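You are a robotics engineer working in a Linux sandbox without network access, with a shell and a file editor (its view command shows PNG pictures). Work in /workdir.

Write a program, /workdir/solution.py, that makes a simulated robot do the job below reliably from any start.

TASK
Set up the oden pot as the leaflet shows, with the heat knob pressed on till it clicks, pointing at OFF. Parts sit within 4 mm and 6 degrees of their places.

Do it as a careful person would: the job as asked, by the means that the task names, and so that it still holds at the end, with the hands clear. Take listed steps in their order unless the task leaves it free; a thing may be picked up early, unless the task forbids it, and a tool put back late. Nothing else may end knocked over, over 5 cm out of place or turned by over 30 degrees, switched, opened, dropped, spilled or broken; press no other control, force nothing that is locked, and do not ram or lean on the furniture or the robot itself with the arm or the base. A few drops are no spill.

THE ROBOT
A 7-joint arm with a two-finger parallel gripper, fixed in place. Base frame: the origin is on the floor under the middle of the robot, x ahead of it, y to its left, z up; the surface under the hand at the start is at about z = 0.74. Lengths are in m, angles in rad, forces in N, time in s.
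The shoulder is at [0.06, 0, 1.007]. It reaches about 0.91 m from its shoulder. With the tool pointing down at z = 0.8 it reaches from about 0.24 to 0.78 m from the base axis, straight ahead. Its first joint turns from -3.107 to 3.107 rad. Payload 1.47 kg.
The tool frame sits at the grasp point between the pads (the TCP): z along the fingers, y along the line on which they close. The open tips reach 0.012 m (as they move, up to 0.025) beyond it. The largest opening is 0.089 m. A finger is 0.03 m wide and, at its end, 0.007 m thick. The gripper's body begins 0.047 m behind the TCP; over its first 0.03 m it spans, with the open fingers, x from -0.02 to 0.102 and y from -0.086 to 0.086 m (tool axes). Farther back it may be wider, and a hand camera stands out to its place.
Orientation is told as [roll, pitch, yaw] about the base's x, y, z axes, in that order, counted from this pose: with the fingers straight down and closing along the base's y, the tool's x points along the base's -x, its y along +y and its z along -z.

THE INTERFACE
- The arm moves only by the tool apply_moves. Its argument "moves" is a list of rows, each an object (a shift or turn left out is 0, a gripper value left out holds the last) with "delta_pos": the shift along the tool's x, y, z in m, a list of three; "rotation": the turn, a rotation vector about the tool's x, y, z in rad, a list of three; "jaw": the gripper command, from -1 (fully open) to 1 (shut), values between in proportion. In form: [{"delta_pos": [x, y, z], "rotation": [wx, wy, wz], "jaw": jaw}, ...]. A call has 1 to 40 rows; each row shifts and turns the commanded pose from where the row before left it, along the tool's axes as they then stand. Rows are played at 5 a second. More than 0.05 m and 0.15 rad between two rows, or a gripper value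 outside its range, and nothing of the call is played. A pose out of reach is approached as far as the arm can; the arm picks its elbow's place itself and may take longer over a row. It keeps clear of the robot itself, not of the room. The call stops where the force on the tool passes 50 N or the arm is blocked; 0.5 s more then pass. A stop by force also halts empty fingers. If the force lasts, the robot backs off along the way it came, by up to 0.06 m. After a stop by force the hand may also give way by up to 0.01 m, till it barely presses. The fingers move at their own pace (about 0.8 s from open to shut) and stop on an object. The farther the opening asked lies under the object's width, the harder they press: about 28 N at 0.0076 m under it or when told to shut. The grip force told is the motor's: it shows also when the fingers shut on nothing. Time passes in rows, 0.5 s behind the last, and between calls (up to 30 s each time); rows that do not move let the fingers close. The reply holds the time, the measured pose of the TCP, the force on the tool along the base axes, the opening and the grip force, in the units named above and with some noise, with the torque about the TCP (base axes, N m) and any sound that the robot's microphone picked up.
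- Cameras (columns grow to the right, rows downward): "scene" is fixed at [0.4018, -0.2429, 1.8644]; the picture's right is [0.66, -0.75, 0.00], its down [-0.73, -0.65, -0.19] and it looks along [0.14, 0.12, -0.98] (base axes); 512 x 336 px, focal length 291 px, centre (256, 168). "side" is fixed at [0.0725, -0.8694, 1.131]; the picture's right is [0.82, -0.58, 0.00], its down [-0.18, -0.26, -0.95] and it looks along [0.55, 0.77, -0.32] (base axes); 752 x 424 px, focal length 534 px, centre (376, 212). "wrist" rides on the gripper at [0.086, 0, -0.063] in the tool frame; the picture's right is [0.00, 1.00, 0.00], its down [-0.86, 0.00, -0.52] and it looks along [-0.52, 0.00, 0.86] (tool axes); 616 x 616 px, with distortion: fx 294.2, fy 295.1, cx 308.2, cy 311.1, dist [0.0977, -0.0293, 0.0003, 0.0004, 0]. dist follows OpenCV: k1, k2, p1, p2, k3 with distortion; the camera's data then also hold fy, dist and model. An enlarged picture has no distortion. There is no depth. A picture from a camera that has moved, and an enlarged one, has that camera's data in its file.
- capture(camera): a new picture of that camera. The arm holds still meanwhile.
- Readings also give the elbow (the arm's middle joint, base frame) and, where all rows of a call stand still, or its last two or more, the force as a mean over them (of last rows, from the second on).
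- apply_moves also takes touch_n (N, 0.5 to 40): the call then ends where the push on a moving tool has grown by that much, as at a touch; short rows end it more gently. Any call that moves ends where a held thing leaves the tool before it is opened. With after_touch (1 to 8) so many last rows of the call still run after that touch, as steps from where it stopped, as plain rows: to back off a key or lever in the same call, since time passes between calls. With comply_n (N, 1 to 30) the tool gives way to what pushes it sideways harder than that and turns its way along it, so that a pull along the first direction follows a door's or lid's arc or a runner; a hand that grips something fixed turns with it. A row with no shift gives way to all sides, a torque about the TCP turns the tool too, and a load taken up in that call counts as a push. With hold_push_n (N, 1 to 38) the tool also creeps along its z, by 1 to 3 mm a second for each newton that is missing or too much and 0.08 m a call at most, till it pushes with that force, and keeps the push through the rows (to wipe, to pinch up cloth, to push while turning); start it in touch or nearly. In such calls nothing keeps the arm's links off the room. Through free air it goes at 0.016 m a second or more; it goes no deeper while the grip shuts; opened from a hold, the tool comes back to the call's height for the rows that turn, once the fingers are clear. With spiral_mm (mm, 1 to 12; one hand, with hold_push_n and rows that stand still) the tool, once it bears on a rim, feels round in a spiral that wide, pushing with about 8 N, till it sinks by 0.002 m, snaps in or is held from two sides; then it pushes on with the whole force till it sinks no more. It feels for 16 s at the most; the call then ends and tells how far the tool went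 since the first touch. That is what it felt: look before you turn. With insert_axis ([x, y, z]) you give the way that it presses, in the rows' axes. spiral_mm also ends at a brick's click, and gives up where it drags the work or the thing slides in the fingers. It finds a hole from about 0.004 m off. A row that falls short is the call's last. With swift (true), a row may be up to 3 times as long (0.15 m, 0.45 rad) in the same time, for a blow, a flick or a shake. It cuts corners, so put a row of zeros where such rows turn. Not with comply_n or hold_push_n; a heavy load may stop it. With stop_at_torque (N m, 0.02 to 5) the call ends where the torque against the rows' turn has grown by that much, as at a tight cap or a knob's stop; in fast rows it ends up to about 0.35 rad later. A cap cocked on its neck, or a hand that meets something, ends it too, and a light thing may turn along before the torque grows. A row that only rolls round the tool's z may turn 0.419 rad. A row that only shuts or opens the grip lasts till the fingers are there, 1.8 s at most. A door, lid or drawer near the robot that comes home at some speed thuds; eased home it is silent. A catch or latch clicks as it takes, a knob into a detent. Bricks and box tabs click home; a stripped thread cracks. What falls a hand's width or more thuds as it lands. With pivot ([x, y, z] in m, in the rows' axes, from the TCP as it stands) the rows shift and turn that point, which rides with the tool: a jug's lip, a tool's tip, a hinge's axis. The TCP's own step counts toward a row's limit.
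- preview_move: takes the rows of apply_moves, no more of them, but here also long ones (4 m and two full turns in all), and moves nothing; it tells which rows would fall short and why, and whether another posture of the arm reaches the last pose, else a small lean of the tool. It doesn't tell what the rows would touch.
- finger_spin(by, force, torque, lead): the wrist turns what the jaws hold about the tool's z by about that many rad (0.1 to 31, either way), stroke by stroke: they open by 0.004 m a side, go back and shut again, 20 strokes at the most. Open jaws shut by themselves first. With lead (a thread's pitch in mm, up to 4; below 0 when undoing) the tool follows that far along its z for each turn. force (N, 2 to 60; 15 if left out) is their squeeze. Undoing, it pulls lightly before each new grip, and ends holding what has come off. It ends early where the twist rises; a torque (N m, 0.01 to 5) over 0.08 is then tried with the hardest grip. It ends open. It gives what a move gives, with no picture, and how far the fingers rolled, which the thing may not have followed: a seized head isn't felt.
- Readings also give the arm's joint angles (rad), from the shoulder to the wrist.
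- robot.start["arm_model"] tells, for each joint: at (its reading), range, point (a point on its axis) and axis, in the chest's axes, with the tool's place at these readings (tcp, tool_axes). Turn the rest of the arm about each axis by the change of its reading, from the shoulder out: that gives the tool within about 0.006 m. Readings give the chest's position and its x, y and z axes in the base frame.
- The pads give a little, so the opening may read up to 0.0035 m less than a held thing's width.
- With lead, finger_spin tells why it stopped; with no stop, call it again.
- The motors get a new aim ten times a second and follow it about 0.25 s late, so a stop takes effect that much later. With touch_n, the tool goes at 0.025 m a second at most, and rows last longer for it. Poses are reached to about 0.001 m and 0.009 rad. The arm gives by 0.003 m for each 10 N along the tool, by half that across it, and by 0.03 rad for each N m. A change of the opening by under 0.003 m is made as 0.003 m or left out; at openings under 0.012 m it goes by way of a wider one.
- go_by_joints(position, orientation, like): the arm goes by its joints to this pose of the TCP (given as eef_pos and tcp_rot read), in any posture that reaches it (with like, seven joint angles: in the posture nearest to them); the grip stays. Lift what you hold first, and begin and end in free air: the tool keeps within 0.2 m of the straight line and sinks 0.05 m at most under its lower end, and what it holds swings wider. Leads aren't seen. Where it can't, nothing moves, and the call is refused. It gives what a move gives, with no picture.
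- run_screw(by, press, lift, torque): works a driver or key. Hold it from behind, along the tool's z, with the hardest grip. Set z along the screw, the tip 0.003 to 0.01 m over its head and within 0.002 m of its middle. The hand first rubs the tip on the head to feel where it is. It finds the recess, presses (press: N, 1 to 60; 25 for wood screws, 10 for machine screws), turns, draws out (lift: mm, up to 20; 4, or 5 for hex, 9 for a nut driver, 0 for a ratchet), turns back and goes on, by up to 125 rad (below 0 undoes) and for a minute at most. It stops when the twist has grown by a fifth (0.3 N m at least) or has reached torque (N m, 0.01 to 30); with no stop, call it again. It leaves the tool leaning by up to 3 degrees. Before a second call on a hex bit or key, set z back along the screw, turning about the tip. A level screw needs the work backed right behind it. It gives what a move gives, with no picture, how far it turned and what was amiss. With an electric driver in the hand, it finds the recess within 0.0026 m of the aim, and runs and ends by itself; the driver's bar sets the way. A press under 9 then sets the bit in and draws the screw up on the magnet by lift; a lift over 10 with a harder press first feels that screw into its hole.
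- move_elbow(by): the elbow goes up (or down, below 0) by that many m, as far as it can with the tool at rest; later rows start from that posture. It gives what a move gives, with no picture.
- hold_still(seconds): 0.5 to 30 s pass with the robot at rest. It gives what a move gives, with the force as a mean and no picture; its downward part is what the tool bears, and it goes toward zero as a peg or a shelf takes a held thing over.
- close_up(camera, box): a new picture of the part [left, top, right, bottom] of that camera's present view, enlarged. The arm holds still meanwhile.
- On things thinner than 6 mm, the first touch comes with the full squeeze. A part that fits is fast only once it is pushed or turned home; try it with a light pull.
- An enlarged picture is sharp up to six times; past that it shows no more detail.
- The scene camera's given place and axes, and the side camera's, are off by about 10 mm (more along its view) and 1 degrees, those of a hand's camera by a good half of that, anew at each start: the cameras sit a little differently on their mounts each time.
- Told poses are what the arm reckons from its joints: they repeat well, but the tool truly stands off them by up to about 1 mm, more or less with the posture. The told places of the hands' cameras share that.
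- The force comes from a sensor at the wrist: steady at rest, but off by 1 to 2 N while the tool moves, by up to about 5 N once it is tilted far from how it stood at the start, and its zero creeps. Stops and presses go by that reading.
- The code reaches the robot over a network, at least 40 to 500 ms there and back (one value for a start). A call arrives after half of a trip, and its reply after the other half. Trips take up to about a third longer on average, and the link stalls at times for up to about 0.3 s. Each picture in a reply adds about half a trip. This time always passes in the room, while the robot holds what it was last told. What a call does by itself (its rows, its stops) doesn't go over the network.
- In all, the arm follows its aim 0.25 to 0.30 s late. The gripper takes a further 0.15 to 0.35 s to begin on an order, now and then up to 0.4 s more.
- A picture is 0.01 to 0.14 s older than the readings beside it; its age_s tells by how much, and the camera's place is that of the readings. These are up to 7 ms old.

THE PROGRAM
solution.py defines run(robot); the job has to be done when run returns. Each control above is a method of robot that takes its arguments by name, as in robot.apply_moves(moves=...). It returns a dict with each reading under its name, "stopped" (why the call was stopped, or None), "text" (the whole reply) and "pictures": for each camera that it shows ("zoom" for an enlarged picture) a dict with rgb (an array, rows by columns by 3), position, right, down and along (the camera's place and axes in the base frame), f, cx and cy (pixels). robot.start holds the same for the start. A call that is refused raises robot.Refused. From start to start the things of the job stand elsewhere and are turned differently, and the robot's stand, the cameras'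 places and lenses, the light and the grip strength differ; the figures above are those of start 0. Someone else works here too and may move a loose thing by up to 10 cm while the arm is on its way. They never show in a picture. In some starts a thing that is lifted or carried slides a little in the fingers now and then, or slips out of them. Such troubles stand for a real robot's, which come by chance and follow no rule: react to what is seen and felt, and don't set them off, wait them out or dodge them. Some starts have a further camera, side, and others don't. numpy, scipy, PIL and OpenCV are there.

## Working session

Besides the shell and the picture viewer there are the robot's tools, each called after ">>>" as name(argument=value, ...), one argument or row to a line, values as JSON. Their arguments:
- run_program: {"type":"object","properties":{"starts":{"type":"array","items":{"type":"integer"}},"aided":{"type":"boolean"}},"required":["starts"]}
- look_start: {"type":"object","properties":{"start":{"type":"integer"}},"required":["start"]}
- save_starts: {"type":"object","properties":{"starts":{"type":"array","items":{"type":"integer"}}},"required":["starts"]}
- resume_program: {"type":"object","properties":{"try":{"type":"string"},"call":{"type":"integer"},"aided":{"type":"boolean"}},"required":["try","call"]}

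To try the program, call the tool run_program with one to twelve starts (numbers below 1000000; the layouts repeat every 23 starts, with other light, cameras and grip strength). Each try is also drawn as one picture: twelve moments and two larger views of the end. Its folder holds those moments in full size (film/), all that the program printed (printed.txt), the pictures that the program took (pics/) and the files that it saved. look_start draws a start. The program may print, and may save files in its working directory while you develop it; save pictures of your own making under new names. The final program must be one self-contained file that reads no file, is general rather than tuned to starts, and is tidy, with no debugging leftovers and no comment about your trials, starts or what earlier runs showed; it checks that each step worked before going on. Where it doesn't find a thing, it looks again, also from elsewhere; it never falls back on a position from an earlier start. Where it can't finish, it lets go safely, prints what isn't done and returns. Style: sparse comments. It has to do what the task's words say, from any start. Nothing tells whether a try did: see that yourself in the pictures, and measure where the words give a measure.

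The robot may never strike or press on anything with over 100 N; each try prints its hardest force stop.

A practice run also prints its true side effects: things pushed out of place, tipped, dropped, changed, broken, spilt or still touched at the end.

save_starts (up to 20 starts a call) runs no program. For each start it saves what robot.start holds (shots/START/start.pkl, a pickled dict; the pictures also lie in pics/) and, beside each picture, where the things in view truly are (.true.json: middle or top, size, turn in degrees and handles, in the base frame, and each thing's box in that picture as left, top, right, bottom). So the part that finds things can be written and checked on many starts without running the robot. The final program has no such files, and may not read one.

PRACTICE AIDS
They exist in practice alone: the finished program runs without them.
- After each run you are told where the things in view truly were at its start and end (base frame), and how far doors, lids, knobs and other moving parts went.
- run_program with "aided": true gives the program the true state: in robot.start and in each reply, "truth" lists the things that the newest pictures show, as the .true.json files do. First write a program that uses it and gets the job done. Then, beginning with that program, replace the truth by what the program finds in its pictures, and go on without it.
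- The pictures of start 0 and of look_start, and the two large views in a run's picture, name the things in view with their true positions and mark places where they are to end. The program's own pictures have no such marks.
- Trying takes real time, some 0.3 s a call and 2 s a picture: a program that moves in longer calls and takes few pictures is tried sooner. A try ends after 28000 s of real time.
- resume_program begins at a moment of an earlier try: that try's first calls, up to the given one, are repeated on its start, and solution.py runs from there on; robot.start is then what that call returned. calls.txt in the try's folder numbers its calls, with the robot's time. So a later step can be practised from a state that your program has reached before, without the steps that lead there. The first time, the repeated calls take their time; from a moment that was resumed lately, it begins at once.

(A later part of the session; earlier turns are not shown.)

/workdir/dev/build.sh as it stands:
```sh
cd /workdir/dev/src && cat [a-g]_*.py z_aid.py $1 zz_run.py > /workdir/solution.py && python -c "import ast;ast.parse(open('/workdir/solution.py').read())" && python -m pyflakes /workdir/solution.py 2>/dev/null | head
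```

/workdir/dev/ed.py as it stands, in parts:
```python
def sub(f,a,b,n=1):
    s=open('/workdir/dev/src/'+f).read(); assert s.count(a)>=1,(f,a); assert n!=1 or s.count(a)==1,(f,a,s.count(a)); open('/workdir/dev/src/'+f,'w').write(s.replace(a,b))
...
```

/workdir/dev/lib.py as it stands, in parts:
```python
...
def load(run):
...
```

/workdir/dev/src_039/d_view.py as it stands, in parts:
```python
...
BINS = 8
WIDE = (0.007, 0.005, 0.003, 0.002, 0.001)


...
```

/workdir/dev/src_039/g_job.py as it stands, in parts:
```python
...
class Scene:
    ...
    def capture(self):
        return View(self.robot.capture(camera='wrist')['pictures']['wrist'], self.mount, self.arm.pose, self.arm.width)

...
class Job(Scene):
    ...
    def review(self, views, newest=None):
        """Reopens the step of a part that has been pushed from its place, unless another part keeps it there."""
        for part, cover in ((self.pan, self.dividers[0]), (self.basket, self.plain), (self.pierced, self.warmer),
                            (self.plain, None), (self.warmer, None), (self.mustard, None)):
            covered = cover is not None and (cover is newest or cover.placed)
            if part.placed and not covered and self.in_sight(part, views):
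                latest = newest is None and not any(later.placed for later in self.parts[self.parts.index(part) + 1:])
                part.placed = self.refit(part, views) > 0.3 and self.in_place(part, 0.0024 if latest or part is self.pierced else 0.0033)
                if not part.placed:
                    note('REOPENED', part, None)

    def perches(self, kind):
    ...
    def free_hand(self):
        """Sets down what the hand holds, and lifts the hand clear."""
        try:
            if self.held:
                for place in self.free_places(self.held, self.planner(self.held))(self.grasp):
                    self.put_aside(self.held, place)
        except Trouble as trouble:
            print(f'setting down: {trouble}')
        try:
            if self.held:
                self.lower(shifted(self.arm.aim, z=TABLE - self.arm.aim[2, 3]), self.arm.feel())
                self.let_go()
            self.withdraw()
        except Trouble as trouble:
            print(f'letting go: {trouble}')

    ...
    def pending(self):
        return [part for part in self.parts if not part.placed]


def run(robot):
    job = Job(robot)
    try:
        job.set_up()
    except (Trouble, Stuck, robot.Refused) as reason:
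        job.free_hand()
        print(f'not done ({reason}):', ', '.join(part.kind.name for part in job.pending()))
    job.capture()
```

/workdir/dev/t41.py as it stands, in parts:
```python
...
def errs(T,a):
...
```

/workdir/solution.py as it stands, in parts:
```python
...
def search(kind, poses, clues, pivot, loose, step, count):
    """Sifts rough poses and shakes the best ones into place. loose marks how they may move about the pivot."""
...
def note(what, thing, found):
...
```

```bash
cd /workdir/dev; python t41.py 039_start293 039_start283 039_start298 039_start299 039_start295| cut -c1-300; grep -E "mount|pot s|inner pan: (refit|check|error|true)" ../runs/039_start293/dev.txt | cut -c1-140
```

```text
039_start283 in +0.8 -1.1 | lo +0.8 -1.4 | sh +1.7 -1.2 | sh +1.8 -1.2 | to +1.8 -1.2 | pi +1.7 -1.1 | pl +1.8 -1.2 | pl +1.7 -1.1 | sa +1.7 -1.1 | mu +1.7 -1.0
      end inn +1.7 -1.1 | lon +1.7 -1.1 | sho- +2.3 -0.3 | sho+ +2.0 -0.8 | tof +1.3 -0.8 | pie +2.3 -1.8 | pla +1.3 -1.4 | sak +1.5 -1.5 | mus +1.6 -0.4 | hea +0.6 +0.1
039_start293 in -1.7 -1.0 | in -0.6 -0.1 | in -0.8 -1.1 | lo -0.8 -1.2 | sh -0.8 -1.0 | sh -1.7 -0.9 | to -1.7 -1.1 | pi -1.7 -1.0 | pl -1.7 -0.9 | pl -1.7 -0.9 | sa -1.7 -1.0 | mu -1.7 -1.2
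      end inn -1.7 -0.9 | lon -2.9 -1.7 | sho- -2.2 -1.1 | sho+ -2.4 -1.5 | tof -2.0 -0.6 | pie -2.1 +0.6 | pla -2.0 -0.3 | sak -2.9 +0.2 | mus -1.4 -1.1 | hea -0.4 -0.8
039_start295 in -2.3 -1.1 | in +0.4 +0.6 | lo +0.4 +0.7 | sh +0.4 +0.8 | sh -0.4 +1.3 | to -0.4 +1.3 | to -0.4 +1.2 | pi -0.4 +1.3 | pl -0.4 +1.2 | sa -0.4 +1.4 | sa -0.4 +1.2 | mu -0.4 +1.2
      end inn -0.4 +1.2 | lon -0.4 +1.2 | sho- -0.4 +1.2 | sho+ -0.3 +1.2 | tof +0.9 +0.9 | pie +0.5 +1.4 | pla -1.2 +0.9 | sak +0.1 +1.7 | mus +0.4 +1.0 | hea -0.2 +0.5
039_start298 in -1.0 -1.4 | in -0.0 -1.2 | lo -0.0 -1.3 | sh -0.0 -1.1 | sh +0.1 -2.1 | to +0.1 -2.3 | pi +0.1 -2.3 | pl +0.1 -2.2 | pl +0.1 -2.2 | sa +0.1 -2.2 | sa +0.1 -2.2 | mu +0.1 -2.1
      end inn +0.1 -2.2 | lon -0.9 -2.3 | sho- +0.1 -2.9 | sho+ -1.0 -1.6 | tof -0.9 -1.7 | pie -0.1 -0.9 | pla -1.0 -1.5 | sak -0.8 -1.8 | mus +0.4 -0.6 | hea +0.2 -0.0
039_start299 in +0.9 -0.8 | lo +0.9 -0.8 | sh +0.9 -0.8 | sh +0.9 -0.7 | to +0.9 -0.9 | pi +0.9 -0.8 | pl +1.0 -1.9 | sa +1.0 -1.8 | mu +1.0 -1.8
      end inn +1.0 -1.7 | lon +0.0 -1.8 | sho- +1.1 -2.1 | sho+ +1.0 -2.4 | tof +0.7 -1.9 | pie +0.9 +0.1 | pla -1.1 -0.8 | sak +0.7 -1.6 | mus -0.3 +0.0 | hea -0.4 -0.3
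34/14 oden heater: mount [-5.74 -7.03 -4.02  5.73 -8.9  -6.55] s6.00 q0.94 moved [10.4 10.5 -0. ] err [ 2.3  0.4 -0. ] y0.4 t0/0
57/20 oden heater: pot s0.00 q0.92 moved [-1.1  0.3  0. ] err [1.2 0.7 0. ] y0.3 t0/0
73/22 oden heater: pot s0.00 q0.95 moved [ 1.3 -0.9  0. ] err [ 2.5 -0.2  0. ] y0.4 t0/0
89/26 oden heater: pot s0.00 q0.94 moved [0.2 0.2 0. ] err [2.7 0.  0. ] y0.4 t0/0
104/29 oden heater: pot s0.00 q0.94 moved [-0.2 -0.   0. ] err [ 2.4 -0.   0. ] y0.4 t0/0
109/32 inner pan: error [-101.8   350.73  -24.  ] 68.6
122/34 oden heater: pot s0.00 q0.73 moved [0.3 2.1 0. ] err [2.7 2.  0. ] y0.6 t0/0
136/36 oden heater: pot s0.00 q0.91 moved [-0.4 -1.8 -0. ] err [2.3 0.3 0. ] y0.7 t0/0
137/37 inner pan: check free 0.83 s0.00 q0.82 moved [ 0.6 -1.1 -7.4] err [ 1.8 -0.5  0. ] y0.6 t0/0
137/37 inner pan: error [1.14 0.23 0.  ] -0.1
137/37 inner pan: true up [-1.08 -0.44] 0.1
153/40 oden heater: pot s0.00 q0.91 moved [0.1 0.4 0. ] err [2.4 0.7 0. ] y0.7 t0/0
154/41 inner pan: check free 0.79 s0.00 q0.80 moved [ 0.1 -1.4 -0.3] err [ 1.8 -0.5  0. ] y0.1 t0/0
154/41 inner pan: error [-0.19 -0.92  0.  ] -0.6
154/41 inner pan: true up [0.02 0.94] 0.6
170/44 oden heater: pot s0.00 q0.91 moved [-0.  -0.2  0. ] err [2.4 0.5 0. ] y0.7 t0/0
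171/45 inner pan: check free 0.78 s0.00 q0.80 moved [ 1.3 -0.2 -0.2] err [ 2.1 -0.2  0. ] y-0.2 t0/0
171/45 inner pan: error [0.35 0.44 0.  ] 0.0
192/51 oden heater: pot s0.00 q0.82 moved [-0.3  0.8 -0. ] err [2.1 1.3 0. ] y0.6 t0/0
192/51 inner pan: refit s0.00 q0.76 moved [-0.5  0.1  0. ] err [1.3 0.5 0. ] y-0.3 t0/0
205/53 oden heater: pot s0.00 q0.89 moved [ 0.  -0.8  0. ] err [2.1 0.4 0. ] y0.7 t0/0
205/53 inner pan: refit s0.00 q0.77 moved [ 0.4  0.1 -0. ] err [ 1.7 -0.2  0. ] y-0.3 t0/0
229/60 oden heater: pot s0.00 q0.94 moved [-0.4  1.2 -0. ] err [1.7 1.6 0. ] y0.9 t0/0
229/60 inner pan: refit s0.00 q0.89 moved [0.  0.1 0. ] err [1.4 1.2 0. ] y-0.2 t0/0
240/62 oden heater: pot s0.00 q0.91 moved [ 0.8 -0.8  0. ] err [2.6 0.9 0. ] y0.7 t0/0
240/62 inner pan: refit s0.00 q0.75 moved [ 0.1 -0.3  0. ] err [2.3 0.1 0. ] y-0.4 t0/0
265/69 oden heater: pot s0.00 q0.83 moved [-0.6  0.2 -0. ] err [2.  1.1 0. ] y0.8 t0/0
265/69 inner pan: refit s0.00 q0.88 moved [-0.2  0.4  0. ] err [1.5 0.8 0. ] y-0.2 t0/0
275/71 oden heater: pot s0.00 q0.91 moved [ 0.5 -0.6  0. ] err [2.5 0.5 0. ] y0.7 t0/0
275/71 inner pan: refit s0.00 q0.78 moved [ 0.8 -0.2  0. ] err [ 1.8 -0.   0. ] y0.7 t0/0
316/80 oden heater: pot s0.00 q0.79 moved [-0.5  0.2 -0. ] err [2.  0.7 0. ] y0.4 t0/0
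316/80 inner pan: refit s0.00 q0.76 moved [-0.5  0.5  0. ] err [0.9 0.5 0. ] y0.6 t0/0
325/82 oden heater: pot s0.00 q0.90 moved [ 0.7 -0.1  0. ] err [2.7 0.6 0. ] y0.7 t0/0
325/82 inner pan: refit s0.00 q0.85 moved [ 0.6 -0.5  0. ] err [2.1 0.  0. ] y0.7 t0/0
343/87 oden heater: pot s0.00 q0.78 moved [-0.4 -0.1 -0. ] err [2.3 0.5 0. ] y0.5 t0/0
343/87 inner pan: refit s0.00 q0.83 moved [-1.1  0.2 -0. ] err [0.6 0.1 0. ] y0.6 t0/0
353/89 oden heater: pot s0.00 q0.90 moved [ 0.1  0.1 -0. ] err [2.4 0.6 0. ] y0.7 t0/0
353/89 inner pan: refit s0.00 q0.86 moved [ 1.2 -0.3 -0. ] err [1.9 0.  0. ] y0.6 t0/0
374/94 oden heater: pot s0.00 q0.00 moved [-0.   0.6 -0. ] err [2.3 1.2 0. ] y0.7 t0/0
388/96 oden heater: pot s0.00 q0.91 moved [-0.1  0.  -0. ] err [2.3 0.7 0. ] y0.7 t0/0
405/100 oden heater: pot s0.00 q0.89 moved [ 0.  -0.2 -0. ] err [2.3 0.4 0. ] y0.7 t0/0
422/105 oden heater: pot s0.00 q0.80 moved [ 1.2 -0.6  0. ] err [ 3.5 -0.2  0. ] y0.6 t0/0 <<<
432/107 oden heater: pot s0.00 q0.89 moved [-0.6  0.4 -0. ] err [2.9 0.2 0. ] y0.7 t0/0
471/119 oden heater: pot s0.00 q0.89 moved [-1.8  0.1  0. ] err [1.  0.3 0. ] y0.2 t0/0
482/121 oden heater: pot s0.00 q0.88 moved [ 1.3  0.4 -0. ] err [2.3 0.7 0. ] y0.7 t0/0
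```

```bash
cd /workdir/dev; cat > t55.py <<'E'
import sys
A=sys.argv[1:]; sys.argv=sys.argv[:1]
from t41 import *
rows={}; worst=[]
for d in sorted(sum([glob.glob('/workdir/runs/%s*'%a) for a in A],[])):
    L=pickle.load(open(d+'/log.pkl','rb')); W=L[-1]['world'][0][1]
    if W is None or 'truth' not in L[-1]: continue
    H=[t for t in L[-1]['truth'] if t['name']=='oden heater'][0]; a0=np.radians(H['yaw']); a=np.arctan2(W[1,0],W[0,0]); a=a0+np.clip((a-a0+np.pi)%(2*np.pi)-np.pi,-.0087,.0087)
    o=errs(L[-1]['truth'],a)
    if len(o)<10: continue
    k=o.pop('heat knob')/2
    for n,e in o.items(): rows.setdefault(n,[]).append(e-k)
    n=max(o,key=lambda n:np.hypot(*(o[n]-k))); worst.append((round(np.hypot(*(o[n]-k)),1),d[-3:],n[:5]))
for n,e in rows.items(): e=np.array(e); print('%-16s mean %s sd %s max %.1f'%(n,e.mean(0),e.std(0),np.hypot(*e.T).max()))
print(len(worst),[(float(a),b,c) for a,b,c in sorted(worst)[::-1][:14]])
E
python t55.py 036 037 038 039
```

```text
inner pan        mean [-0.2 -0.2] sd [0.8 1. ] max 2.7
long divider     mean [-0.3 -0.4] sd [0.9 1.2] max 3.2
short divider-   mean [-0.2 -0.2] sd [1.  1.3] max 3.3
short divider+   mean [-0.4 -0.2] sd [1.  1.1] max 2.7
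tofu basket      mean [ 0.1 -0.2] sd [0.9 1. ] max 3.4
pierced lid      mean [ 0.2 -0.1] sd [0.9 1.2] max 4.1
plain lid        mean [-0.8 -0. ] sd [0.7 0.8] max 2.2
sake warmer      mean [-0.1 -0.1] sd [0.9 1.4] max 3.0
mustard pot      mean [0.2 0.1] sd [0.7 0.6] max 1.7
35 [(4.1, '273', 'pierc'), (3.4, '268', 'tofu '), (3.2, '293', 'long '), (2.8, '298', 'short'), (2.8, '292', 'sake '), (2.7, '288', 'tofu '), (2.7, '283', 'pierc'), (2.7, '269', 'long '), (2.6, '299', 'short'), (2.6, '289', 'long '), (2.5, '300', 'short'), (2.4, '285', 'sake '), (2.3, '275', 'short'), (2.1, '287', 'pierc')]
```

```bash
cd /workdir; for r in 028 029 030 031 032 033 036 038 039; do echo -n "$r: "; grep -h TROUBLE runs/${r}_*/dev.txt | cut -d' ' -f2- | sed 's/TROUBLE //' | cut -c1-42 | sort | uniq -c | tr -s ' ' | tr '\n' ';'; echo; done; cat dev/src/x1.py
```

```text
028:  1 heat knob: it slipped out of the fingers; 1 long divider: it slipped out of the finger; 1 plain lid: it slipped out of the fingers; 1 short divider: it does not go in; 1 tofu basket: it has been moved;
029:  1 pierced lid: it slipped out of the fingers; 1 tofu basket: it has been moved; 1 tofu basket: it slipped out of the fingers; 4 tofu basket: the hand cannot get at it;
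030:  2 pierced lid: it has been moved; 1 plain lid: it slipped out of the fingers; 2 sake warmer: it slipped out of the fingers;
031:  1 inner pan: it slipped out of the fingers; 1 long divider: it does not go in; 1 pierced lid: it slipped out of the fingers; 2 short divider: it does not go in; 2 short divider: it slipped out of the finge; 1 tofu basket: it has been moved;
032:  1 heat knob: it slipped out of the fingers; 1 inner pan: it slipped out of the fingers; 1 short divider: it does not go in; 1 tofu basket: it slipped out of the fingers; 1 tofu basket: stopped in row 2: the force o;
033:  1 inner pan: it has been moved; 3 mustard pot: it slipped out of the fingers; 1 pierced lid: it has been moved;
036:  2 heat knob: it has been moved; 2 inner pan: it does not go in; 2 long divider: it slipped out of the finger; 1 mustard pot: it has been moved; 2 pierced lid: it slipped out of the fingers; 2 tofu basket: it slipped out of the fingers;
038:  1 inner pan: it slipped out of the fingers; 1 mustard pot: it has been moved; 1 plain lid: it has been moved; 2 plain lid: it slipped out of the fingers; 4 tofu basket: the hand cannot get at it;
039:  1 heat knob: it has been moved; 1 plain lid: the fingers did not close on it; 1 sake warmer: it has been moved;

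def drop_on_way(job, goal, row):
    arm = job.arm
    def play(poses, **k):
        batch = [arm.aim] + list(poses[:row + 3]); rows = []
        for i, (a, b) in enumerate(zip(batch, batch[1:])):
            s = inverse(a) @ b; rows.append({'delta_pos': s[:3, 3].tolist(), 'rotation': rotvec(s).tolist()})
            if i == min(row, len(batch) - 2): rows[-1]['jaw'] = float(1 - (arm.width + .005) / 0.0445)
        arm.read(arm.robot.apply_moves(moves=rows)); arm.aim = arm.pose
        del arm.play
        arm.reply['stopped'] = 'left the tool'
        try: job.expect(None)
        except Trouble: raise Trouble('forced drop')
    arm.play = play
    job.cross(goal)

def _put(job, thing, place, _put=Job.put):
    rnd = job.__dict__.setdefault('rnd', np.random.default_rng(int(job.heater.pose[0, 3] * 1e6)))
    if not getattr(thing, 'dropped', 0):
        thing.dropped = 1; k = thing.kind; st = to_polar(job.arm.aim)
        mode = SCRIPT(k, rnd)
        note('forced ' + mode, thing, None)
        if mode == 'way':
            drop_on_way(job, job.over(thing, place), rnd.integers(2, 20))
        elif mode == 'early':
            drop_on_way(job, job.over(thing, place), rnd.integers(0, 4))
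        elif mode == 'tilt':
            spot = job.free_spots(thing)[rnd.integers(0, 6)]; p = to_polar(frame(spot, DOWN))
            lean = -1.25 if k.sides else -.4
            T = from_polar([max(p[0], .58), p[1], TABLE + .09 + .06 * (k is WARMER), 0, lean, 0])
            job.travel(T); drop_on_way(job, shifted(job.arm.aim, z=.002), 0)
        elif mode == 'flat':
            spot = job.free_spots(thing)[rnd.integers(0, 3)]; p = to_polar(frame(spot, DOWN))
            job.travel(from_polar([p[0], p[1], TABLE + .11, .6 * rnd.choice([-1, 1]), 0, rnd.uniform(-.5, .5)])); drop_on_way(job, shifted(job.arm.aim, z=.002), 0)
    return _put(job, thing, place)
Job.put = _put
def SCRIPT(k, rnd):
    return 'way' if rnd.random() < .7 else 'none'
```

```bash
cd /workdir/dev; cat > e1.py <<'E'
from ed import *
sub('g_job.py','''            except Trouble as trouble:
                note(f'TROUBLE {trouble}', thing, None)
                self.free_hand()
''','''            except (Trouble, self.robot.Refused) as trouble:
                print(f'{thing.kind.name}, to be tried again: {trouble}')
                note(f'TROUBLE {trouble}', thing, None)
                self.free_hand()
''')
sub('g_job.py','''    except (Trouble, Stuck, robot.Refused) as reason:
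        job.free_hand()
        print(f'not done ({reason}):', ', '.join(part.kind.name for part in job.pending()))
    job.capture()
''','''    except Exception as reason:
        print(f'not done ({reason}):', ', '.join(part.kind.name for part in job.pending()))
        note('CRASH ' * (not isinstance(reason, (Trouble, Stuck))) + traceback.format_exc()[-900:], job.heater, None)
        job.free_hand()
    note('end', job.heater, job.capture() and None)
''')
sub('g_job.py','''        except Trouble as trouble:
            print(f'setting down: {trouble}')''','''        except (Trouble, self.robot.Refused) as trouble:
            print(f'setting down: {trouble}')''')
sub('g_job.py','''        except Trouble as trouble:
            print(f'letting go: {trouble}')''','''        except (Trouble, self.robot.Refused) as trouble:
            print(f'letting go: {trouble}')''')
sub('g_job.py','''                if not part.placed:
                    note('REOPENED', part, None)
''','''                note('REOPENED' * (not part.placed), part, None)
''')
E
python e1.py; cat > final.py <<'E'
import glob,re,ast,sys
text=''
for f in sorted(glob.glob('/workdir/dev/src/[a-g]_*.py')):
    text+=''.join(l for l in open(f) if not l.lstrip().startswith('note(')).strip('\n')+'\n\n\n'
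text=re.sub(r'\n{4,}','\n\n\n',text).rstrip('\n')+'\n'
tree=ast.parse(text); assert 'note(' not in text
for fn in ast.walk(tree):
    if isinstance(fn,ast.FunctionDef):
        st={n.id for n in ast.walk(fn) if isinstance(n,ast.Name) and isinstance(n.ctx,ast.Store)}|{a.arg for a in fn.args.args}
        ld={n.id for n in ast.walk(fn) if isinstance(n,ast.Name) and isinstance(n.ctx,ast.Load)}
        if st-ld-{'_','self'}: print('unused in',fn.name,st-ld-{'_','self'})
for w in set(re.findall(r'(?:def |class |^|self\.|import |, )([A-Za-z_]\w+)',text,re.M)):
    if len(re.findall(r'\b%s\b'%w,text))==1 and (re.search(r'(def|class) %s\b'%w,text) or re.search(r'^%s\b'%w,text,re.M) or 'self.'+w in text): print('once',w)
open(sys.argv[1] if len(sys.argv)>1 else '/workdir/solution.py','w').write(text)
L=text.split('\n'); print(len(L),'lines; longest',max(map(len,L)),'over 130:',sum(len(l)>130 for l in L),'over 120:',sum(len(l)>120 for l in L))
E
python final.py; python -m pyflakes ../solution.py; python -m pycodestyle --max-line-length=150 ../solution.py | head; which black ruff autopep8 yapf
```

```text
once WIDE
1897 lines; longest 144 over 130: 27 over 120: 81
python3.13: No module named pyflakes
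python3.13: No module named pycodestyle
which: no black in (/usr/local/sbin:/usr/local/bin:/usr/sbin:/usr/bin:/sbin:/bin)
which: no ruff in (/usr/local/sbin:/usr/local/bin:/usr/sbin:/usr/bin:/sbin:/bin)
which: no autopep8 in (/usr/local/sbin:/usr/local/bin:/usr/sbin:/usr/bin:/sbin:/bin)
which: no yapf in (/usr/local/sbin:/usr/local/bin:/usr/sbin:/usr/bin:/sbin:/bin)
```

```bash
cd /workdir/dev; python - <<'E'
from ed import *
sub('d_view.py','WIDE = (0.007, 0.005, 0.003, 0.002, 0.001)\n','')
E
python final.py; ls ../runs/039_start300 ../runs/039_start300/film | head -40; tail -3 ../runs/039_start300/calls.txt; tail -3 ../runs/039_start300/printed.txt; awk 'length>125{print FILENAME": "FNR": "$0}' src/[a-g]_*.py | grep -v "note(" | cut -c1-60 | wc -l
```

```text
1896 lines; longest 144 over 130: 27 over 120: 81
../runs/039_start300:
calls.txt
dev.txt
film
film.png
log.pkl
pics
printed.txt
solution.py

../runs/039_start300/film:
00_0s.png
01_31s.png
02_80s.png
03_114s.png
04_147s.png
05_181s.png
06_225s.png
07_282s.png
08_350s.png
09_459s.png
10_566s.png
11_667s.png
481 666.5 s close_up
482 667.0 s close_up
483 667.4 s capture
real 710 cpu 62 calls 483 MB 422; 47/17 heat knob: TROUBLE it has been moved
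46
```

```bash
cd /workdir/dev; sh build.sh x1.py; cp -r src src_040
```

```text
(no output)
```

>>> run_program(
  starts=[301,302,303,304,305,306],
  aided=true,
)

```text
start 301: the program ran to its end; ended at 1000 s after 519 calls; force stops 0; side effects: none; picture: runs/040_start301/film.png
truly, at the start (base frame, m): oden heater middle [0.376, -0.037, 0.781], turned 61.0 degrees; inner pan middle [0.422, 0.324, 0.775], turned 99.0 degrees; long divider middle [0.662, 0.095, 0.778], turned -71.0 degrees; short divider middle [0.594, 0.072, 0.778], turned -71.0 degrees; short divider middle [0.628, 0.083, 0.778], turned -71.0 degrees; tofu basket middle [0.528, -0.425, 0.768], turned -92.0 degrees; pierced lid middle [0.366, -0.348, 0.758], turned 123.0 degrees; plain lid middle [0.695, -0.355, 0.758], turned 155.0 degrees; sake warmer middle [0.602, -0.102, 0.802], turned 159.0 degrees; mustard pot middle [0.673, -0.193, 0.767], turned -170.0 degrees; heat knob middle [0.482, -0.516, 0.75], turned 48.0 degrees
truly, at the end (base frame, m): oden heater middle [0.376, -0.037, 0.781], turned 61.0 degrees; inner pan middle [0.362, -0.065, 0.799], turned 62.0 degrees; long divider middle [0.606, -0.036, 0.741], turned -29.0 degrees; short divider middle [0.594, 0.072, 0.778], turned -71.0 degrees; short divider middle [0.628, 0.083, 0.778], turned -71.0 degrees; tofu basket middle [0.528, -0.425, 0.768], turned -92.0 degrees; pierced lid middle [0.366, -0.348, 0.758], turned 123.0 degrees; plain lid middle [0.695, -0.355, 0.758], turned 155.0 degrees; sake warmer middle [0.602, -0.102, 0.802], turned 159.0 degrees; mustard pot middle [0.673, -0.193, 0.767], turned -170.0 degrees; heat knob middle [0.473, 0.045, 0.821], turned 62.0 degrees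; divider stand middle [0.626, 0.083, 0.752], turned -71.0 degrees; leaflet middle [0.921, -0.058, 0.873], turned -91.0 degrees
real 888 cpu 154 calls 519 MB 540; 94/30 heat knob: TROUBLE it slipped out of the fingers; 355/97 long divider: TROUBLE the hand cannot get at it; 455/127 long divider: TROUBLE the hand cannot get at it; 485/136 long divider: TROUBLE the hand cannot get at it; 516/145 long divider: TROUBLE the hand cannot get at it; not done (the long divider would not go into its place): lon

start 302: the program ran to its end; ended at 1716 s after 1064 calls; force stops 0; side effects: oden warmer was dropped, not set down; oden basket was dropped, not set down; oden pan was dropped, not set down; oden short1 was dropped, not set down; picture: runs/040_start302/film.png
truly, at the start (base frame, m): oden heater middle [0.483, 0.099, 0.781], turned -86.0 degrees; inner pan middle [0.434, 0.428, 0.775], turned 44.0 degrees; long divider middle [0.72, 0.26, 0.778], turned -63.0 degrees; short divider middle [0.656, 0.227, 0.778], turned -63.0 degrees; short divider middle [0.688, 0.243, 0.778], turned -63.0 degrees; tofu basket middle [0.74, -0.257, 0.768], turned 66.0 degrees; pierced lid middle [0.347, -0.185, 0.758], turned 177.0 degrees; plain lid middle [0.615, -0.183, 0.758], turned 170.0 degrees; sake warmer middle [0.701, -0.038, 0.802], turned 48.0 degrees; mustard pot middle [0.575, -0.425, 0.767], turned 108.0 degrees; heat knob middle [0.636, -0.329, 0.75], turned 22.0 degrees
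truly, at the end (base frame, m): oden heater middle [0.494, 0.093, 0.781], turned -90.0 degrees; inner pan middle [0.493, 0.124, 0.799], turned 90.0 degrees; long divider middle [0.493, 0.124, 0.796], turned 90.0 degrees; short divider middle [0.492, 0.16, 0.796], turned 0.0 degrees; short divider middle [0.493, 0.088, 0.796], turned 180.0 degrees; tofu basket middle [0.455, 0.052, 0.796], turned 89.0 degrees; pierced lid middle [0.495, 0.179, 0.847], turned -90.0 degrees; plain lid middle [0.494, 0.069, 0.847], turned -90.0 degrees; sake warmer middle [0.535, 0.196, 0.83], turned 87.0 degrees; mustard pot middle [0.536, -0.026, 0.837], turned -128.0 degrees; heat knob middle [0.448, -0.026, 0.821], turned -91.0 degrees; divider stand middle [0.688, 0.241, 0.752], turned -66.0 degrees
real 1493 cpu 203 calls 1064 MB 652; 355/94 long divider: TROUBLE it slipped out of the fingers; 529/138 short divider: TROUBLE it slipped out of the fingers

start 303: the program ran to its end; ended at 825 s after 547 calls; force stops 0; side effects: none; picture: runs/040_start303/film.png
truly, at the start (base frame, m): oden heater middle [0.533, 0.009, 0.781], turned -92.0 degrees; inner pan middle [0.399, 0.315, 0.775], turned 106.0 degrees; long divider middle [0.716, 0.3, 0.778], turned -100.0 degrees; short divider middle [0.645, 0.312, 0.778], turned -100.0 degrees; short divider middle [0.68, 0.306, 0.778], turned -100.0 degrees; tofu basket middle [0.826, -0.387, 0.768], turned -174.0 degrees; pierced lid middle [0.351, -0.267, 0.758], turned 34.0 degrees; plain lid middle [0.738, -0.231, 0.758], turned -5.0 degrees; sake warmer middle [0.755, -0.018, 0.802], turned -65.0 degrees; mustard pot middle [0.476, -0.467, 0.767], turned -76.0 degrees; heat knob middle [0.448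, -0.548, 0.75], turned -50.0 degrees
truly, at the end (base frame, m): oden heater middle [0.533, 0.009, 0.781], turned -92.0 degrees; inner pan middle [0.536, 0.04, 0.799], turned 88.0 degrees; long divider middle [0.537, 0.04, 0.796], turned -92.0 degrees; short divider middle [0.538, 0.075, 0.796], turned 178.0 degrees; short divider middle [0.535, 0.004, 0.796], turned 178.0 degrees; tofu basket middle [0.495, -0.031, 0.796], turned 88.0 degrees; pierced lid middle [0.538, 0.095, 0.847], turned -92.0 degrees; plain lid middle [0.534, -0.017, 0.847], turned 88.0 degrees; sake warmer middle [0.577, 0.11, 0.83], turned -45.0 degrees; mustard pot middle [0.572, -0.113, 0.837], turned -103.0 degrees; heat knob middle [0.484, -0.109, 0.821], turned -92.0 degrees
real 826 cpu 96 calls 547 MB 375

start 304: the program ran to its end; ended at 768 s after 327 calls; force stops 0; side effects: none; picture: runs/040_start304/film.png
truly, at the start (base frame, m): oden heater middle [0.545, -0.113, 0.781], turned -89.0 degrees; inner pan middle [0.398, 0.189, 0.775], turned -23.0 degrees; long divider middle [0.723, 0.219, 0.778], turned -60.0 degrees; short divider middle [0.661, 0.183, 0.778], turned -60.0 degrees; short divider middle [0.692, 0.201, 0.778], turned -60.0 degrees; tofu basket middle [0.652, -0.635, 0.768], turned 69.0 degrees; pierced lid middle [0.557, -0.378, 0.758], turned 11.0 degrees; plain lid middle [0.731, -0.297, 0.758], turned 1.0 degrees; sake warmer middle [0.723, -0.162, 0.802], turned 11.0 degrees; mustard pot middle [0.673, -0.528, 0.767], turned 118.0 degrees; heat knob middle [0.567, -0.509, 0.75], turned 17.0 degrees; divider stand middle [0.691, 0.2, 0.752], turned -60.0 degrees
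truly, at the end (base frame, m): oden heater middle [0.545, -0.113, 0.781], turned -89.0 degrees; inner pan middle [0.398, 0.189, 0.775], turned -23.0 degrees; long divider middle [0.723, 0.219, 0.778], turned -60.0 degrees; short divider middle [0.661, 0.183, 0.778], turned -60.0 degrees; short divider middle [0.692, 0.201, 0.778], turned -60.0 degrees; tofu basket middle [0.652, -0.635, 0.768], turned 69.0 degrees; pierced lid middle [0.557, -0.378, 0.758], turned 11.0 degrees; plain lid middle [0.731, -0.297, 0.758], turned 1.0 degrees; sake warmer middle [0.723, -0.162, 0.802], turned 11.0 degrees; mustard pot middle [0.673, -0.528, 0.767], turned 118.0 degrees; heat knob middle [0.234, -0.681, 0.757], turned 17.0 degrees; leaflet middle [0.918, -0.144, 0.873], turned -93.0 degrees; divider stand middle [0.691, 0.2, 0.752], turned -60.0 degrees
real 789 cpu 261 calls 327 MB 422; 93/30 heat knob: TROUBLE the fingers did not close on it as ; 106/36 heat knob: TROUBLE the hand cannot get at it; 130/45 heat knob: TROUBLE the hand cannot get at it; 163/54 heat knob: TROUBLE the fingers did not close on it as; 185/60 heat knob: TROUBLE the fingers did not close on it as; 209/66 heat knob: TROUBLE the fingers did not close on it as; 232/72 heat knob: TROUBLE the fingers did not close on it as; 254/78 heat knob: TROUBLE the fingers did not close on it as

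start 305: the program ran to its end; ended at 2203 s after 1078 calls; force stops 0; side effects: oden long was dropped, not set down; oden pan was dropped, not set down; oden warmer was dropped, not set down; oden short1 was dropped, not set down; picture: runs/040_start305/film.png
truly, at the start (base frame, m): oden heater middle [0.504, -0.062, 0.781], turned -9.0 degrees; inner pan middle [0.434, 0.267, 0.775], turned -22.0 degrees; long divider middle [0.739, 0.217, 0.778], turned -73.0 degrees; short divider middle [0.67, 0.196, 0.778], turned -73.0 degrees; short divider middle [0.705, 0.206, 0.778], turned -73.0 degrees; tofu basket middle [0.379, -0.504, 0.768], turned 105.0 degrees; pierced lid middle [0.346, -0.298, 0.758], turned 106.0 degrees; plain lid middle [0.605, -0.376, 0.758], turned -35.0 degrees; sake warmer middle [0.772, -0.352, 0.802], turned 97.0 degrees; mustard pot middle [0.594, -0.566, 0.767], turned -82.0 degrees; heat knob middle [0.474, -0.524, 0.75], turned 67.0 degrees
truly, at the end (base frame, m): oden heater middle [0.504, -0.062, 0.781], turned -9.0 degrees; inner pan middle [0.474, -0.057, 0.799], turned -9.0 degrees; long divider middle [0.474, -0.057, 0.796], turned 171.0 degrees; short divider middle [0.439, -0.051, 0.796], turned -99.0 degrees; short divider middle [0.509, -0.063, 0.796], turned -99.0 degrees; tofu basket middle [0.538, -0.108, 0.796], turned -9.0 degrees; pierced lid middle [0.42, -0.048, 0.847], turned -9.0 degrees; plain lid middle [0.529, -0.066, 0.847], turned -9.0 degrees; sake warmer middle [0.41, -0.007, 0.83], turned 171.0 degrees; mustard pot middle [0.629, -0.04, 0.837], turned -39.0 degrees; heat knob middle [0.614, -0.125, 0.821], turned -9.0 degrees
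real 1739 cpu 207 calls 1078 MB 489; 631/162 short divider: TROUBLE the fingers did not close on

start 306: the program ran to its end; ended at 1399 s after 867 calls; force stops 0; side effects: oden short1 was dropped, not set down; oden mustard was dropped, not set down; oden holed was dropped, not set down; oden plain was dropped, not set down; picture: runs/040_start306/film.png
truly, at the start (base frame, m): oden heater middle [0.505, 0.008, 0.781], turned 80.0 degrees; inner pan middle [0.425, 0.366, 0.775], turned 83.0 degrees; long divider middle [0.72, 0.316, 0.778], turned -56.0 degrees; short divider middle [0.66, 0.275, 0.778], turned -56.0 degrees; short divider middle [0.69, 0.295, 0.778], turned -56.0 degrees; tofu basket middle [0.351, -0.225, 0.768], turned 88.0 degrees; pierced lid middle [0.506, -0.282, 0.758], turned 3.0 degrees; plain lid middle [0.662, -0.301, 0.758], turned -10.0 degrees; sake warmer middle [0.693, -0.09, 0.802], turned -144.0 degrees; mustard pot middle [0.78, -0.489, 0.767], turned 35.0 degrees; heat knob middle [0.511, -0.518, 0.75], turned 175.0 degrees; divider stand middle [0.688, 0.294, 0.752], turned -56.0 degrees
truly, at the end (base frame, m): oden heater middle [0.505, 0.008, 0.781], turned 80.0 degrees; inner pan middle [0.5, -0.022, 0.799], turned 80.0 degrees; long divider middle [0.5, -0.023, 0.796], turned 80.0 degrees; short divider middle [0.493, -0.058, 0.796], turned -10.0 degrees; short divider middle [0.506, 0.012, 0.796], turned 170.0 degrees; tofu basket middle [0.552, 0.042, 0.796], turned -100.0 degrees; pierced lid middle [0.491, -0.079, 0.85], turned 81.0 degrees; plain lid middle [0.51, 0.032, 0.847], turned 80.0 degrees; sake warmer middle [0.449, -0.089, 0.83], turned -164.0 degrees; mustard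 pot middle [0.485, 0.134, 0.837], turned -102.0 degrees; heat knob middle [0.57, 0.118, 0.821], turned 79.0 degrees; leaflet middle [0.859, -0.025, 0.873], turned -88.0 degrees
real 1264 cpu 188 calls 867 MB 441
```

```bash
cd /workdir/dev; python chk.py 040 | grep -v "^    "; cd ../runs; grep -E "pierced lid|sake" 040_start306/dev.txt | tail -32 | cut -c1-150; echo; tail -n +14 040_start304/dev.txt | grep -v "tried again" | cut -c1-200 | head -50
```

```text
040_start301 FAIL(10) ['long divider d247 z-55 y-90 t90', 'short divider d239 z-18 y-42 t4', 'short divider d275 z-18 y-42 t4', 'tofu basket d417 z-28 y27 t0', 'pierced lid d237 z-89 y62 t0', 'plain lid d458 z-89 y-86 t0', 'sake warmer d311 z-28 y0 t0', 'mustard pot d394 z-70 y0 t0'] worst (458.0, 'plain lid') (90.0, 'long divider') snap maxF 23
040_start302 OK worst (2.0, 'short divider') (1.0, 'tofu basket') snap maxF 38
040_start303 OK worst (2.9, 'short divider') (0.0, 'tofu basket') snap maxF 29
040_start304 FAIL(10) ['inner pan d308 z-24 y66 t0', 'long divider d350 z-18 y29 t4', 'short divider d257 z-18 y-61 t4', 'short divider d288 z-18 y-61 t4', 'tofu basket d502 z-28 y-22 t0', 'pierced lid d353 z-89 y100 t0', 'plain lid d244 z-89 y-90 t0', 'sake warmer d208 z-28 y0 t0', 'mustard pot d308 z-70 y0 t0', 'heat knob d522 z-64 y106 t90'] worst (522.3, 'heat knob') (106.0, 'heat knob') NOSNAP maxF 3
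040_start305 OK worst (2.3, 'pierced lid') (0.0, 'tofu basket') snap maxF 23
040_start306 FAIL(10) ['pierced lid d2 z3 y1 t3'] worst (1.9, 'sake warmer') (1.0, 'pierced lid') snap maxF 32
607/154 pierced lid: error [-0.13  0.24 -0.  ] 0.1
607/154 pierced lid: 
614/157 sake warmer: measure s1.68 q0.91 moved [-0.1  0.2 -0. ] err [-0.1 -0.1  0.5] y-0.0 t0/0
614/157 sake warmer: error [238.85  51.11 -27.5 ] -0.0
614/157 sake warmer: final [  0.   0.  nan 101.  49.  68.   0.   0.   0.] [ 0.64 -0.14  0.86 -0.    0.   -0.  ] -> [ 0.4  -0.22  0.89  0.    0.   -0.2
620/158 sake warmer: confirm s0.00 q0.87 moved [-0.2 -0.1 -0. ] err [-0.2 -0.2  0.5] y0.0 t0/0
625/158 sake warmer: forced way
sake warmer, to be tried again: forced drop
626/158 sake warmer: TROUBLE forced drop
637/161 sake warmer: find s0.08 q0.28 err [  71.4 -518.2  -27.5] y0.0 t0/0 <<<
637/161 sake warmer: find fallen s0.55 q0.51 err [ 0.3 -2.  94.8] y0.0 t177/0 <<<
653/165 sake warmer: find s0.12 q0.34 err [573.  123.1 -27.5] y-0.0 t0/0 <<<
653/165 sake warmer: find fallen s0.60 q0.48 err [ 15.  -14.7  94.1] y-0.0 t33/0 <<<
664/168 sake warmer: find s-0.06 q0.20 err [-175.6 -626.9  -27.5] y0.0 t0/0 <<<
664/168 sake warmer: find fallen s1.20 q0.50 err [-11.4 -18.6   5.8] y0.0 t23/0 <<<
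680/174 sake warmer: measure free s2.29 q0.95 moved [24.5 39.1 -9.7] err [ 0.4 -0.1  1. ] y0.0 t0/0
680/174 sake warmer: error [-4.42 -1.59  0.96] 0.0
685/176 pierced lid: refit s0.00 q0.80 moved [ 1.3 -1.3 -0. ] err [-0.6 -0.1  0. ] y-0.5 t0/0
685/176 pierced lid: refit s0.00 q0.74 moved [ 0.   0.1 -0. ] err [-0.5  0.   0. ] y-0.5 t0/0
685/176 pierced lid: error [-1.07 -1.34 -0.  ] 0.5
685/176 pierced lid: 
685/176 sake warmer: final [  0.   0.  nan 101.  49.  68.   0.   0.   0.] [ 0.4  -0.23  0.89  0.   -0.    0.  ] -> [ 0.4  -0.22  0.89  0.    0.   -0.0
689/177 sake warmer: confirm s0.00 q0.89 moved [-0.2 -0.1 -0.1] err [ 0.2 -0.3  0.9] y0.0 t0/0
698/178 sake warmer: hold s0.00 q0.92 moved [-0.9  0.6 -1. ] err [-1.   0.   0.1] y0.0 t0/0
698/178 pierced lid: refit s0.00 q0.76 moved [-0.3  0.3  0. ] err [-0.5 -0.3 -3. ] y-0.6 t0/3
701/178 sake warmer: lowered h 0.5 spot [0. 0. 0.]
707/180 pierced lid: refit s0.00 q0.76 moved [-0.8 -1.   0. ] err [-0.7 -0.5 -3. ] y-0.7 t0/3
708/181 sake warmer: check free 0.89 s0.00 q0.90 moved [ 0.3 -0.2 -0.5] err [-0.3 -0.4  0. ] y0.0 t0/0
708/181 sake warmer: error [-0.95  0.81  0.  ] 0.0
786/201 pierced lid: refit s0.00 q0.72 moved [-0.2 -0.   0. ] err [-0.8 -0.6 -3. ] y-0.8 t0/3
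856/213 pierced lid: refit s0.00 q0.32 moved [ 0.5 -0.  -0. ] err [-0.6 -0.9 -3. ] y-0.8 t0/3
865/215 pierced lid: refit s0.00 q0.75 moved [0.1 0.4 0. ] err [-0.7 -0.3 -3. ] y-0.6 t0/3

45/18 heat knob: final [ 0.  0. nan  4. 34. 55.  0.  0.  0.] [ 0.72 -0.79  0.77  0.   -0.    0.26] -> [ 0.5  -0.48  0.84 -0.   -0.   -1.9 ]
49/19 heat knob: confirm s0.00 q0.86 moved [-0.5 -0.1  0. ] err [-0.3  0.  -0.4] y0.7 t0/0
55/19 heat knob: forced way
   !! 56 apply_moves thud None
56/19 heat knob: TROUBLE forced drop
67/22 heat knob: find s-0.09 q0.61 err [-10.7  -8.6  -7.4] y-99.0 t0/90 <<<
67/22 heat knob: find fallen s0.49 q0.86 err [642.1 491.8 109.6] y-142.3 t141/90 <<<
81/28 heat knob: measure free s1.10 q0.69 moved [-3.   5.8 -6.8] err [636.3 497.7 106. ] y-3.0 t117/90 <<<
81/28 heat knob: error [-40.23 377.42  56.27] 103.0
85/30 oden heater: pot s0.00 q0.95 moved [0.  0.3 0. ] err [-0.2  0.3  0. ] y-0.1 t0/0
85/30 heat knob: fetch [ 0.  0. nan  4. 34. 55.  0.  0.  0.] [ 0.81 -0.22  0.87 -0.07 -0.73 -0.09] -> [ 0.47 -0.74  0.77  0.18 -0.2   0.74]
93/30 heat knob: TROUBLE the fingers did not close on it as they should
106/36 heat knob: measure free s1.02 q0.75 moved [ 2.   1.9 -3.8] err [638.6 499.3 101.5] y-179.2 t121/90 <<<
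106/36 heat knob: error [-42.35 379.5   52.44] -73.1
106/36 heat knob: TROUBLE the hand cannot get at it
117/39 heat knob: find s0.09 q0.31 err [650.4 768.6  -7.4] y-97.9 t0/90 <<<
117/39 heat knob: find fallen s0.70 q0.78 err [637.1 486.9  97.7] y177.4 t120/90 <<<
130/45 heat knob: measure free s1.13 q0.62 moved [-17.6  12.1  -4.4] err [635.3 494.2 103.1] y42.2 t59/90 <<<
130/45 heat knob: error [-42.28 360.47  44.11] 148.3
130/45 heat knob: TROUBLE the hand cannot get at it
141/48 heat knob: find s-0.10 q0.12 err [655.7 778.   -7.4] y-30.4 t0/90 <<<
141/48 heat knob: find fallen s1.04 q0.85 err [636.5 494.8 102.8] y-62.8 t120/90 <<<
153/54 heat knob: measure free s1.16 q0.65 moved [-2.2  3.8  5.2] err [634.6 499.  107.9] y41.1 t121/90 <<<
153/54 heat knob: error [-41.92 375.39  58.81] 147.2
153/54 heat knob: fetch [ 0.    0.     nan  3.   34.   55.    0.    0.5   3.14] [ 0.82 -0.23  0.89  0.2  -0.58 -0.03] -> [ 0.49 -0.71  0.78  0.02 -0.02  0.71]
163/54 heat knob: TROUBLE the fingers did not close on it as they should
176/60 heat knob: measure free s1.18 q0.67 moved [ 2.   1.  -2.4] err [636.5 500.2 105.7] y-178.1 t119/90 <<<
176/60 heat knob: error [-42.93 377.44  56.39] -72.0
176/60 heat knob: fetch [ 0.  0. nan  4. 34. 55.  0.  0.  0.] [ 0.81 -0.22  0.87 -0.06 -0.57 -0.11] -> [ 0.47 -0.74  0.78  0.05 -0.05  0.74]
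185/60 heat knob: TROUBLE the fingers did not close on it as they should
198/66 heat knob: measure free s1.33 q0.72 moved [-0.3  0.7  0.8] err [636.  500.5 106.6] y-46.6 t119/90 <<<
198/66 heat knob: error [-43.65 377.15  57.19] 59.5
198/66 heat knob: fetch [ 0.  0. nan  4. 34. 55.  0.  0.  0.] [ 0.81 -0.22  0.88 -0.03 -0.57 -0.06] -> [ 0.47 -0.74  0.78  0.05 -0.05  0.74]
209/66 heat knob: TROUBLE the fingers did not close on it as they should
223/72 heat knob: measure free s1.23 q0.69 moved [ 1.1 -0.7 -2.5] err [637.3 499.9 104. ] y-31.9 t119/90 <<<
223/72 heat knob: error [-42.9  378.26  54.71] 74.2
223/72 heat knob: fetch [ 0.  0. nan  4. 34. 55.  0.  0.  0.] [ 0.81 -0.22  0.87 -0.05 -0.58 -0.08] -> [ 0.47 -0.74  0.78  0.05 -0.05  0.74]
232/72 heat knob: TROUBLE the fingers did not close on it as they should
246/78 heat knob: measure free s1.09 q0.71 moved [-1.5  0.6  2.9] err [635.7 500.3 107. ] y-44.4 t119/90 <<<
246/78 heat knob: error [-43.47 376.79  57.62] 61.7
246/78 heat knob: fetch [ 0.  0. nan  4. 34. 55.  0.  0.  0.] [ 0.81 -0.22  0.88 -0.04 -0.57 -0.06] -> [ 0.47 -0.74  0.78  0.05 -0.05  0.74]
254/78 heat knob: TROUBLE the fingers did not close on it as they should
267/84 heat knob: measure free s1.12 q0.69 moved [-1.4 -1.7  1.8] err [634.5 498.9 108.4] y40.0 t121/90 <<<
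267/84 heat knob: error [-41.81 375.33  59.38] 146.1
267/84 heat knob: fetch [ 0.    0.     nan  3.   34.   55.    0.    0.5   3.14] [ 0.82 -0.23  0.89  0.2  -0.58 -0.04] -> [ 0.49 -0.71  0.78  0.02 -0.02  0.71]
278/84 heat knob: TROUBLE the fingers did not close on it as they should
291/90 heat knob: measure free s1.07 q0.62 moved [10.5  0.2  3.9] err [644.6 498.9 112.9] y-55.0 t117/90 <<<
291/90 heat knob: error [-41.88 385.8   63.23] 51.1
291/90 heat knob: fetch [ 0.  0. nan  4. 34. 55.  0.  0.  0.] [ 0.82 -0.22  0.88  0.1  -0.55 -0.03] -> [ 0.47 -0.74  0.78  0.05 -0.05  0.74]
302/90 heat knob: TROUBLE the fingers did not close on it as they should
```

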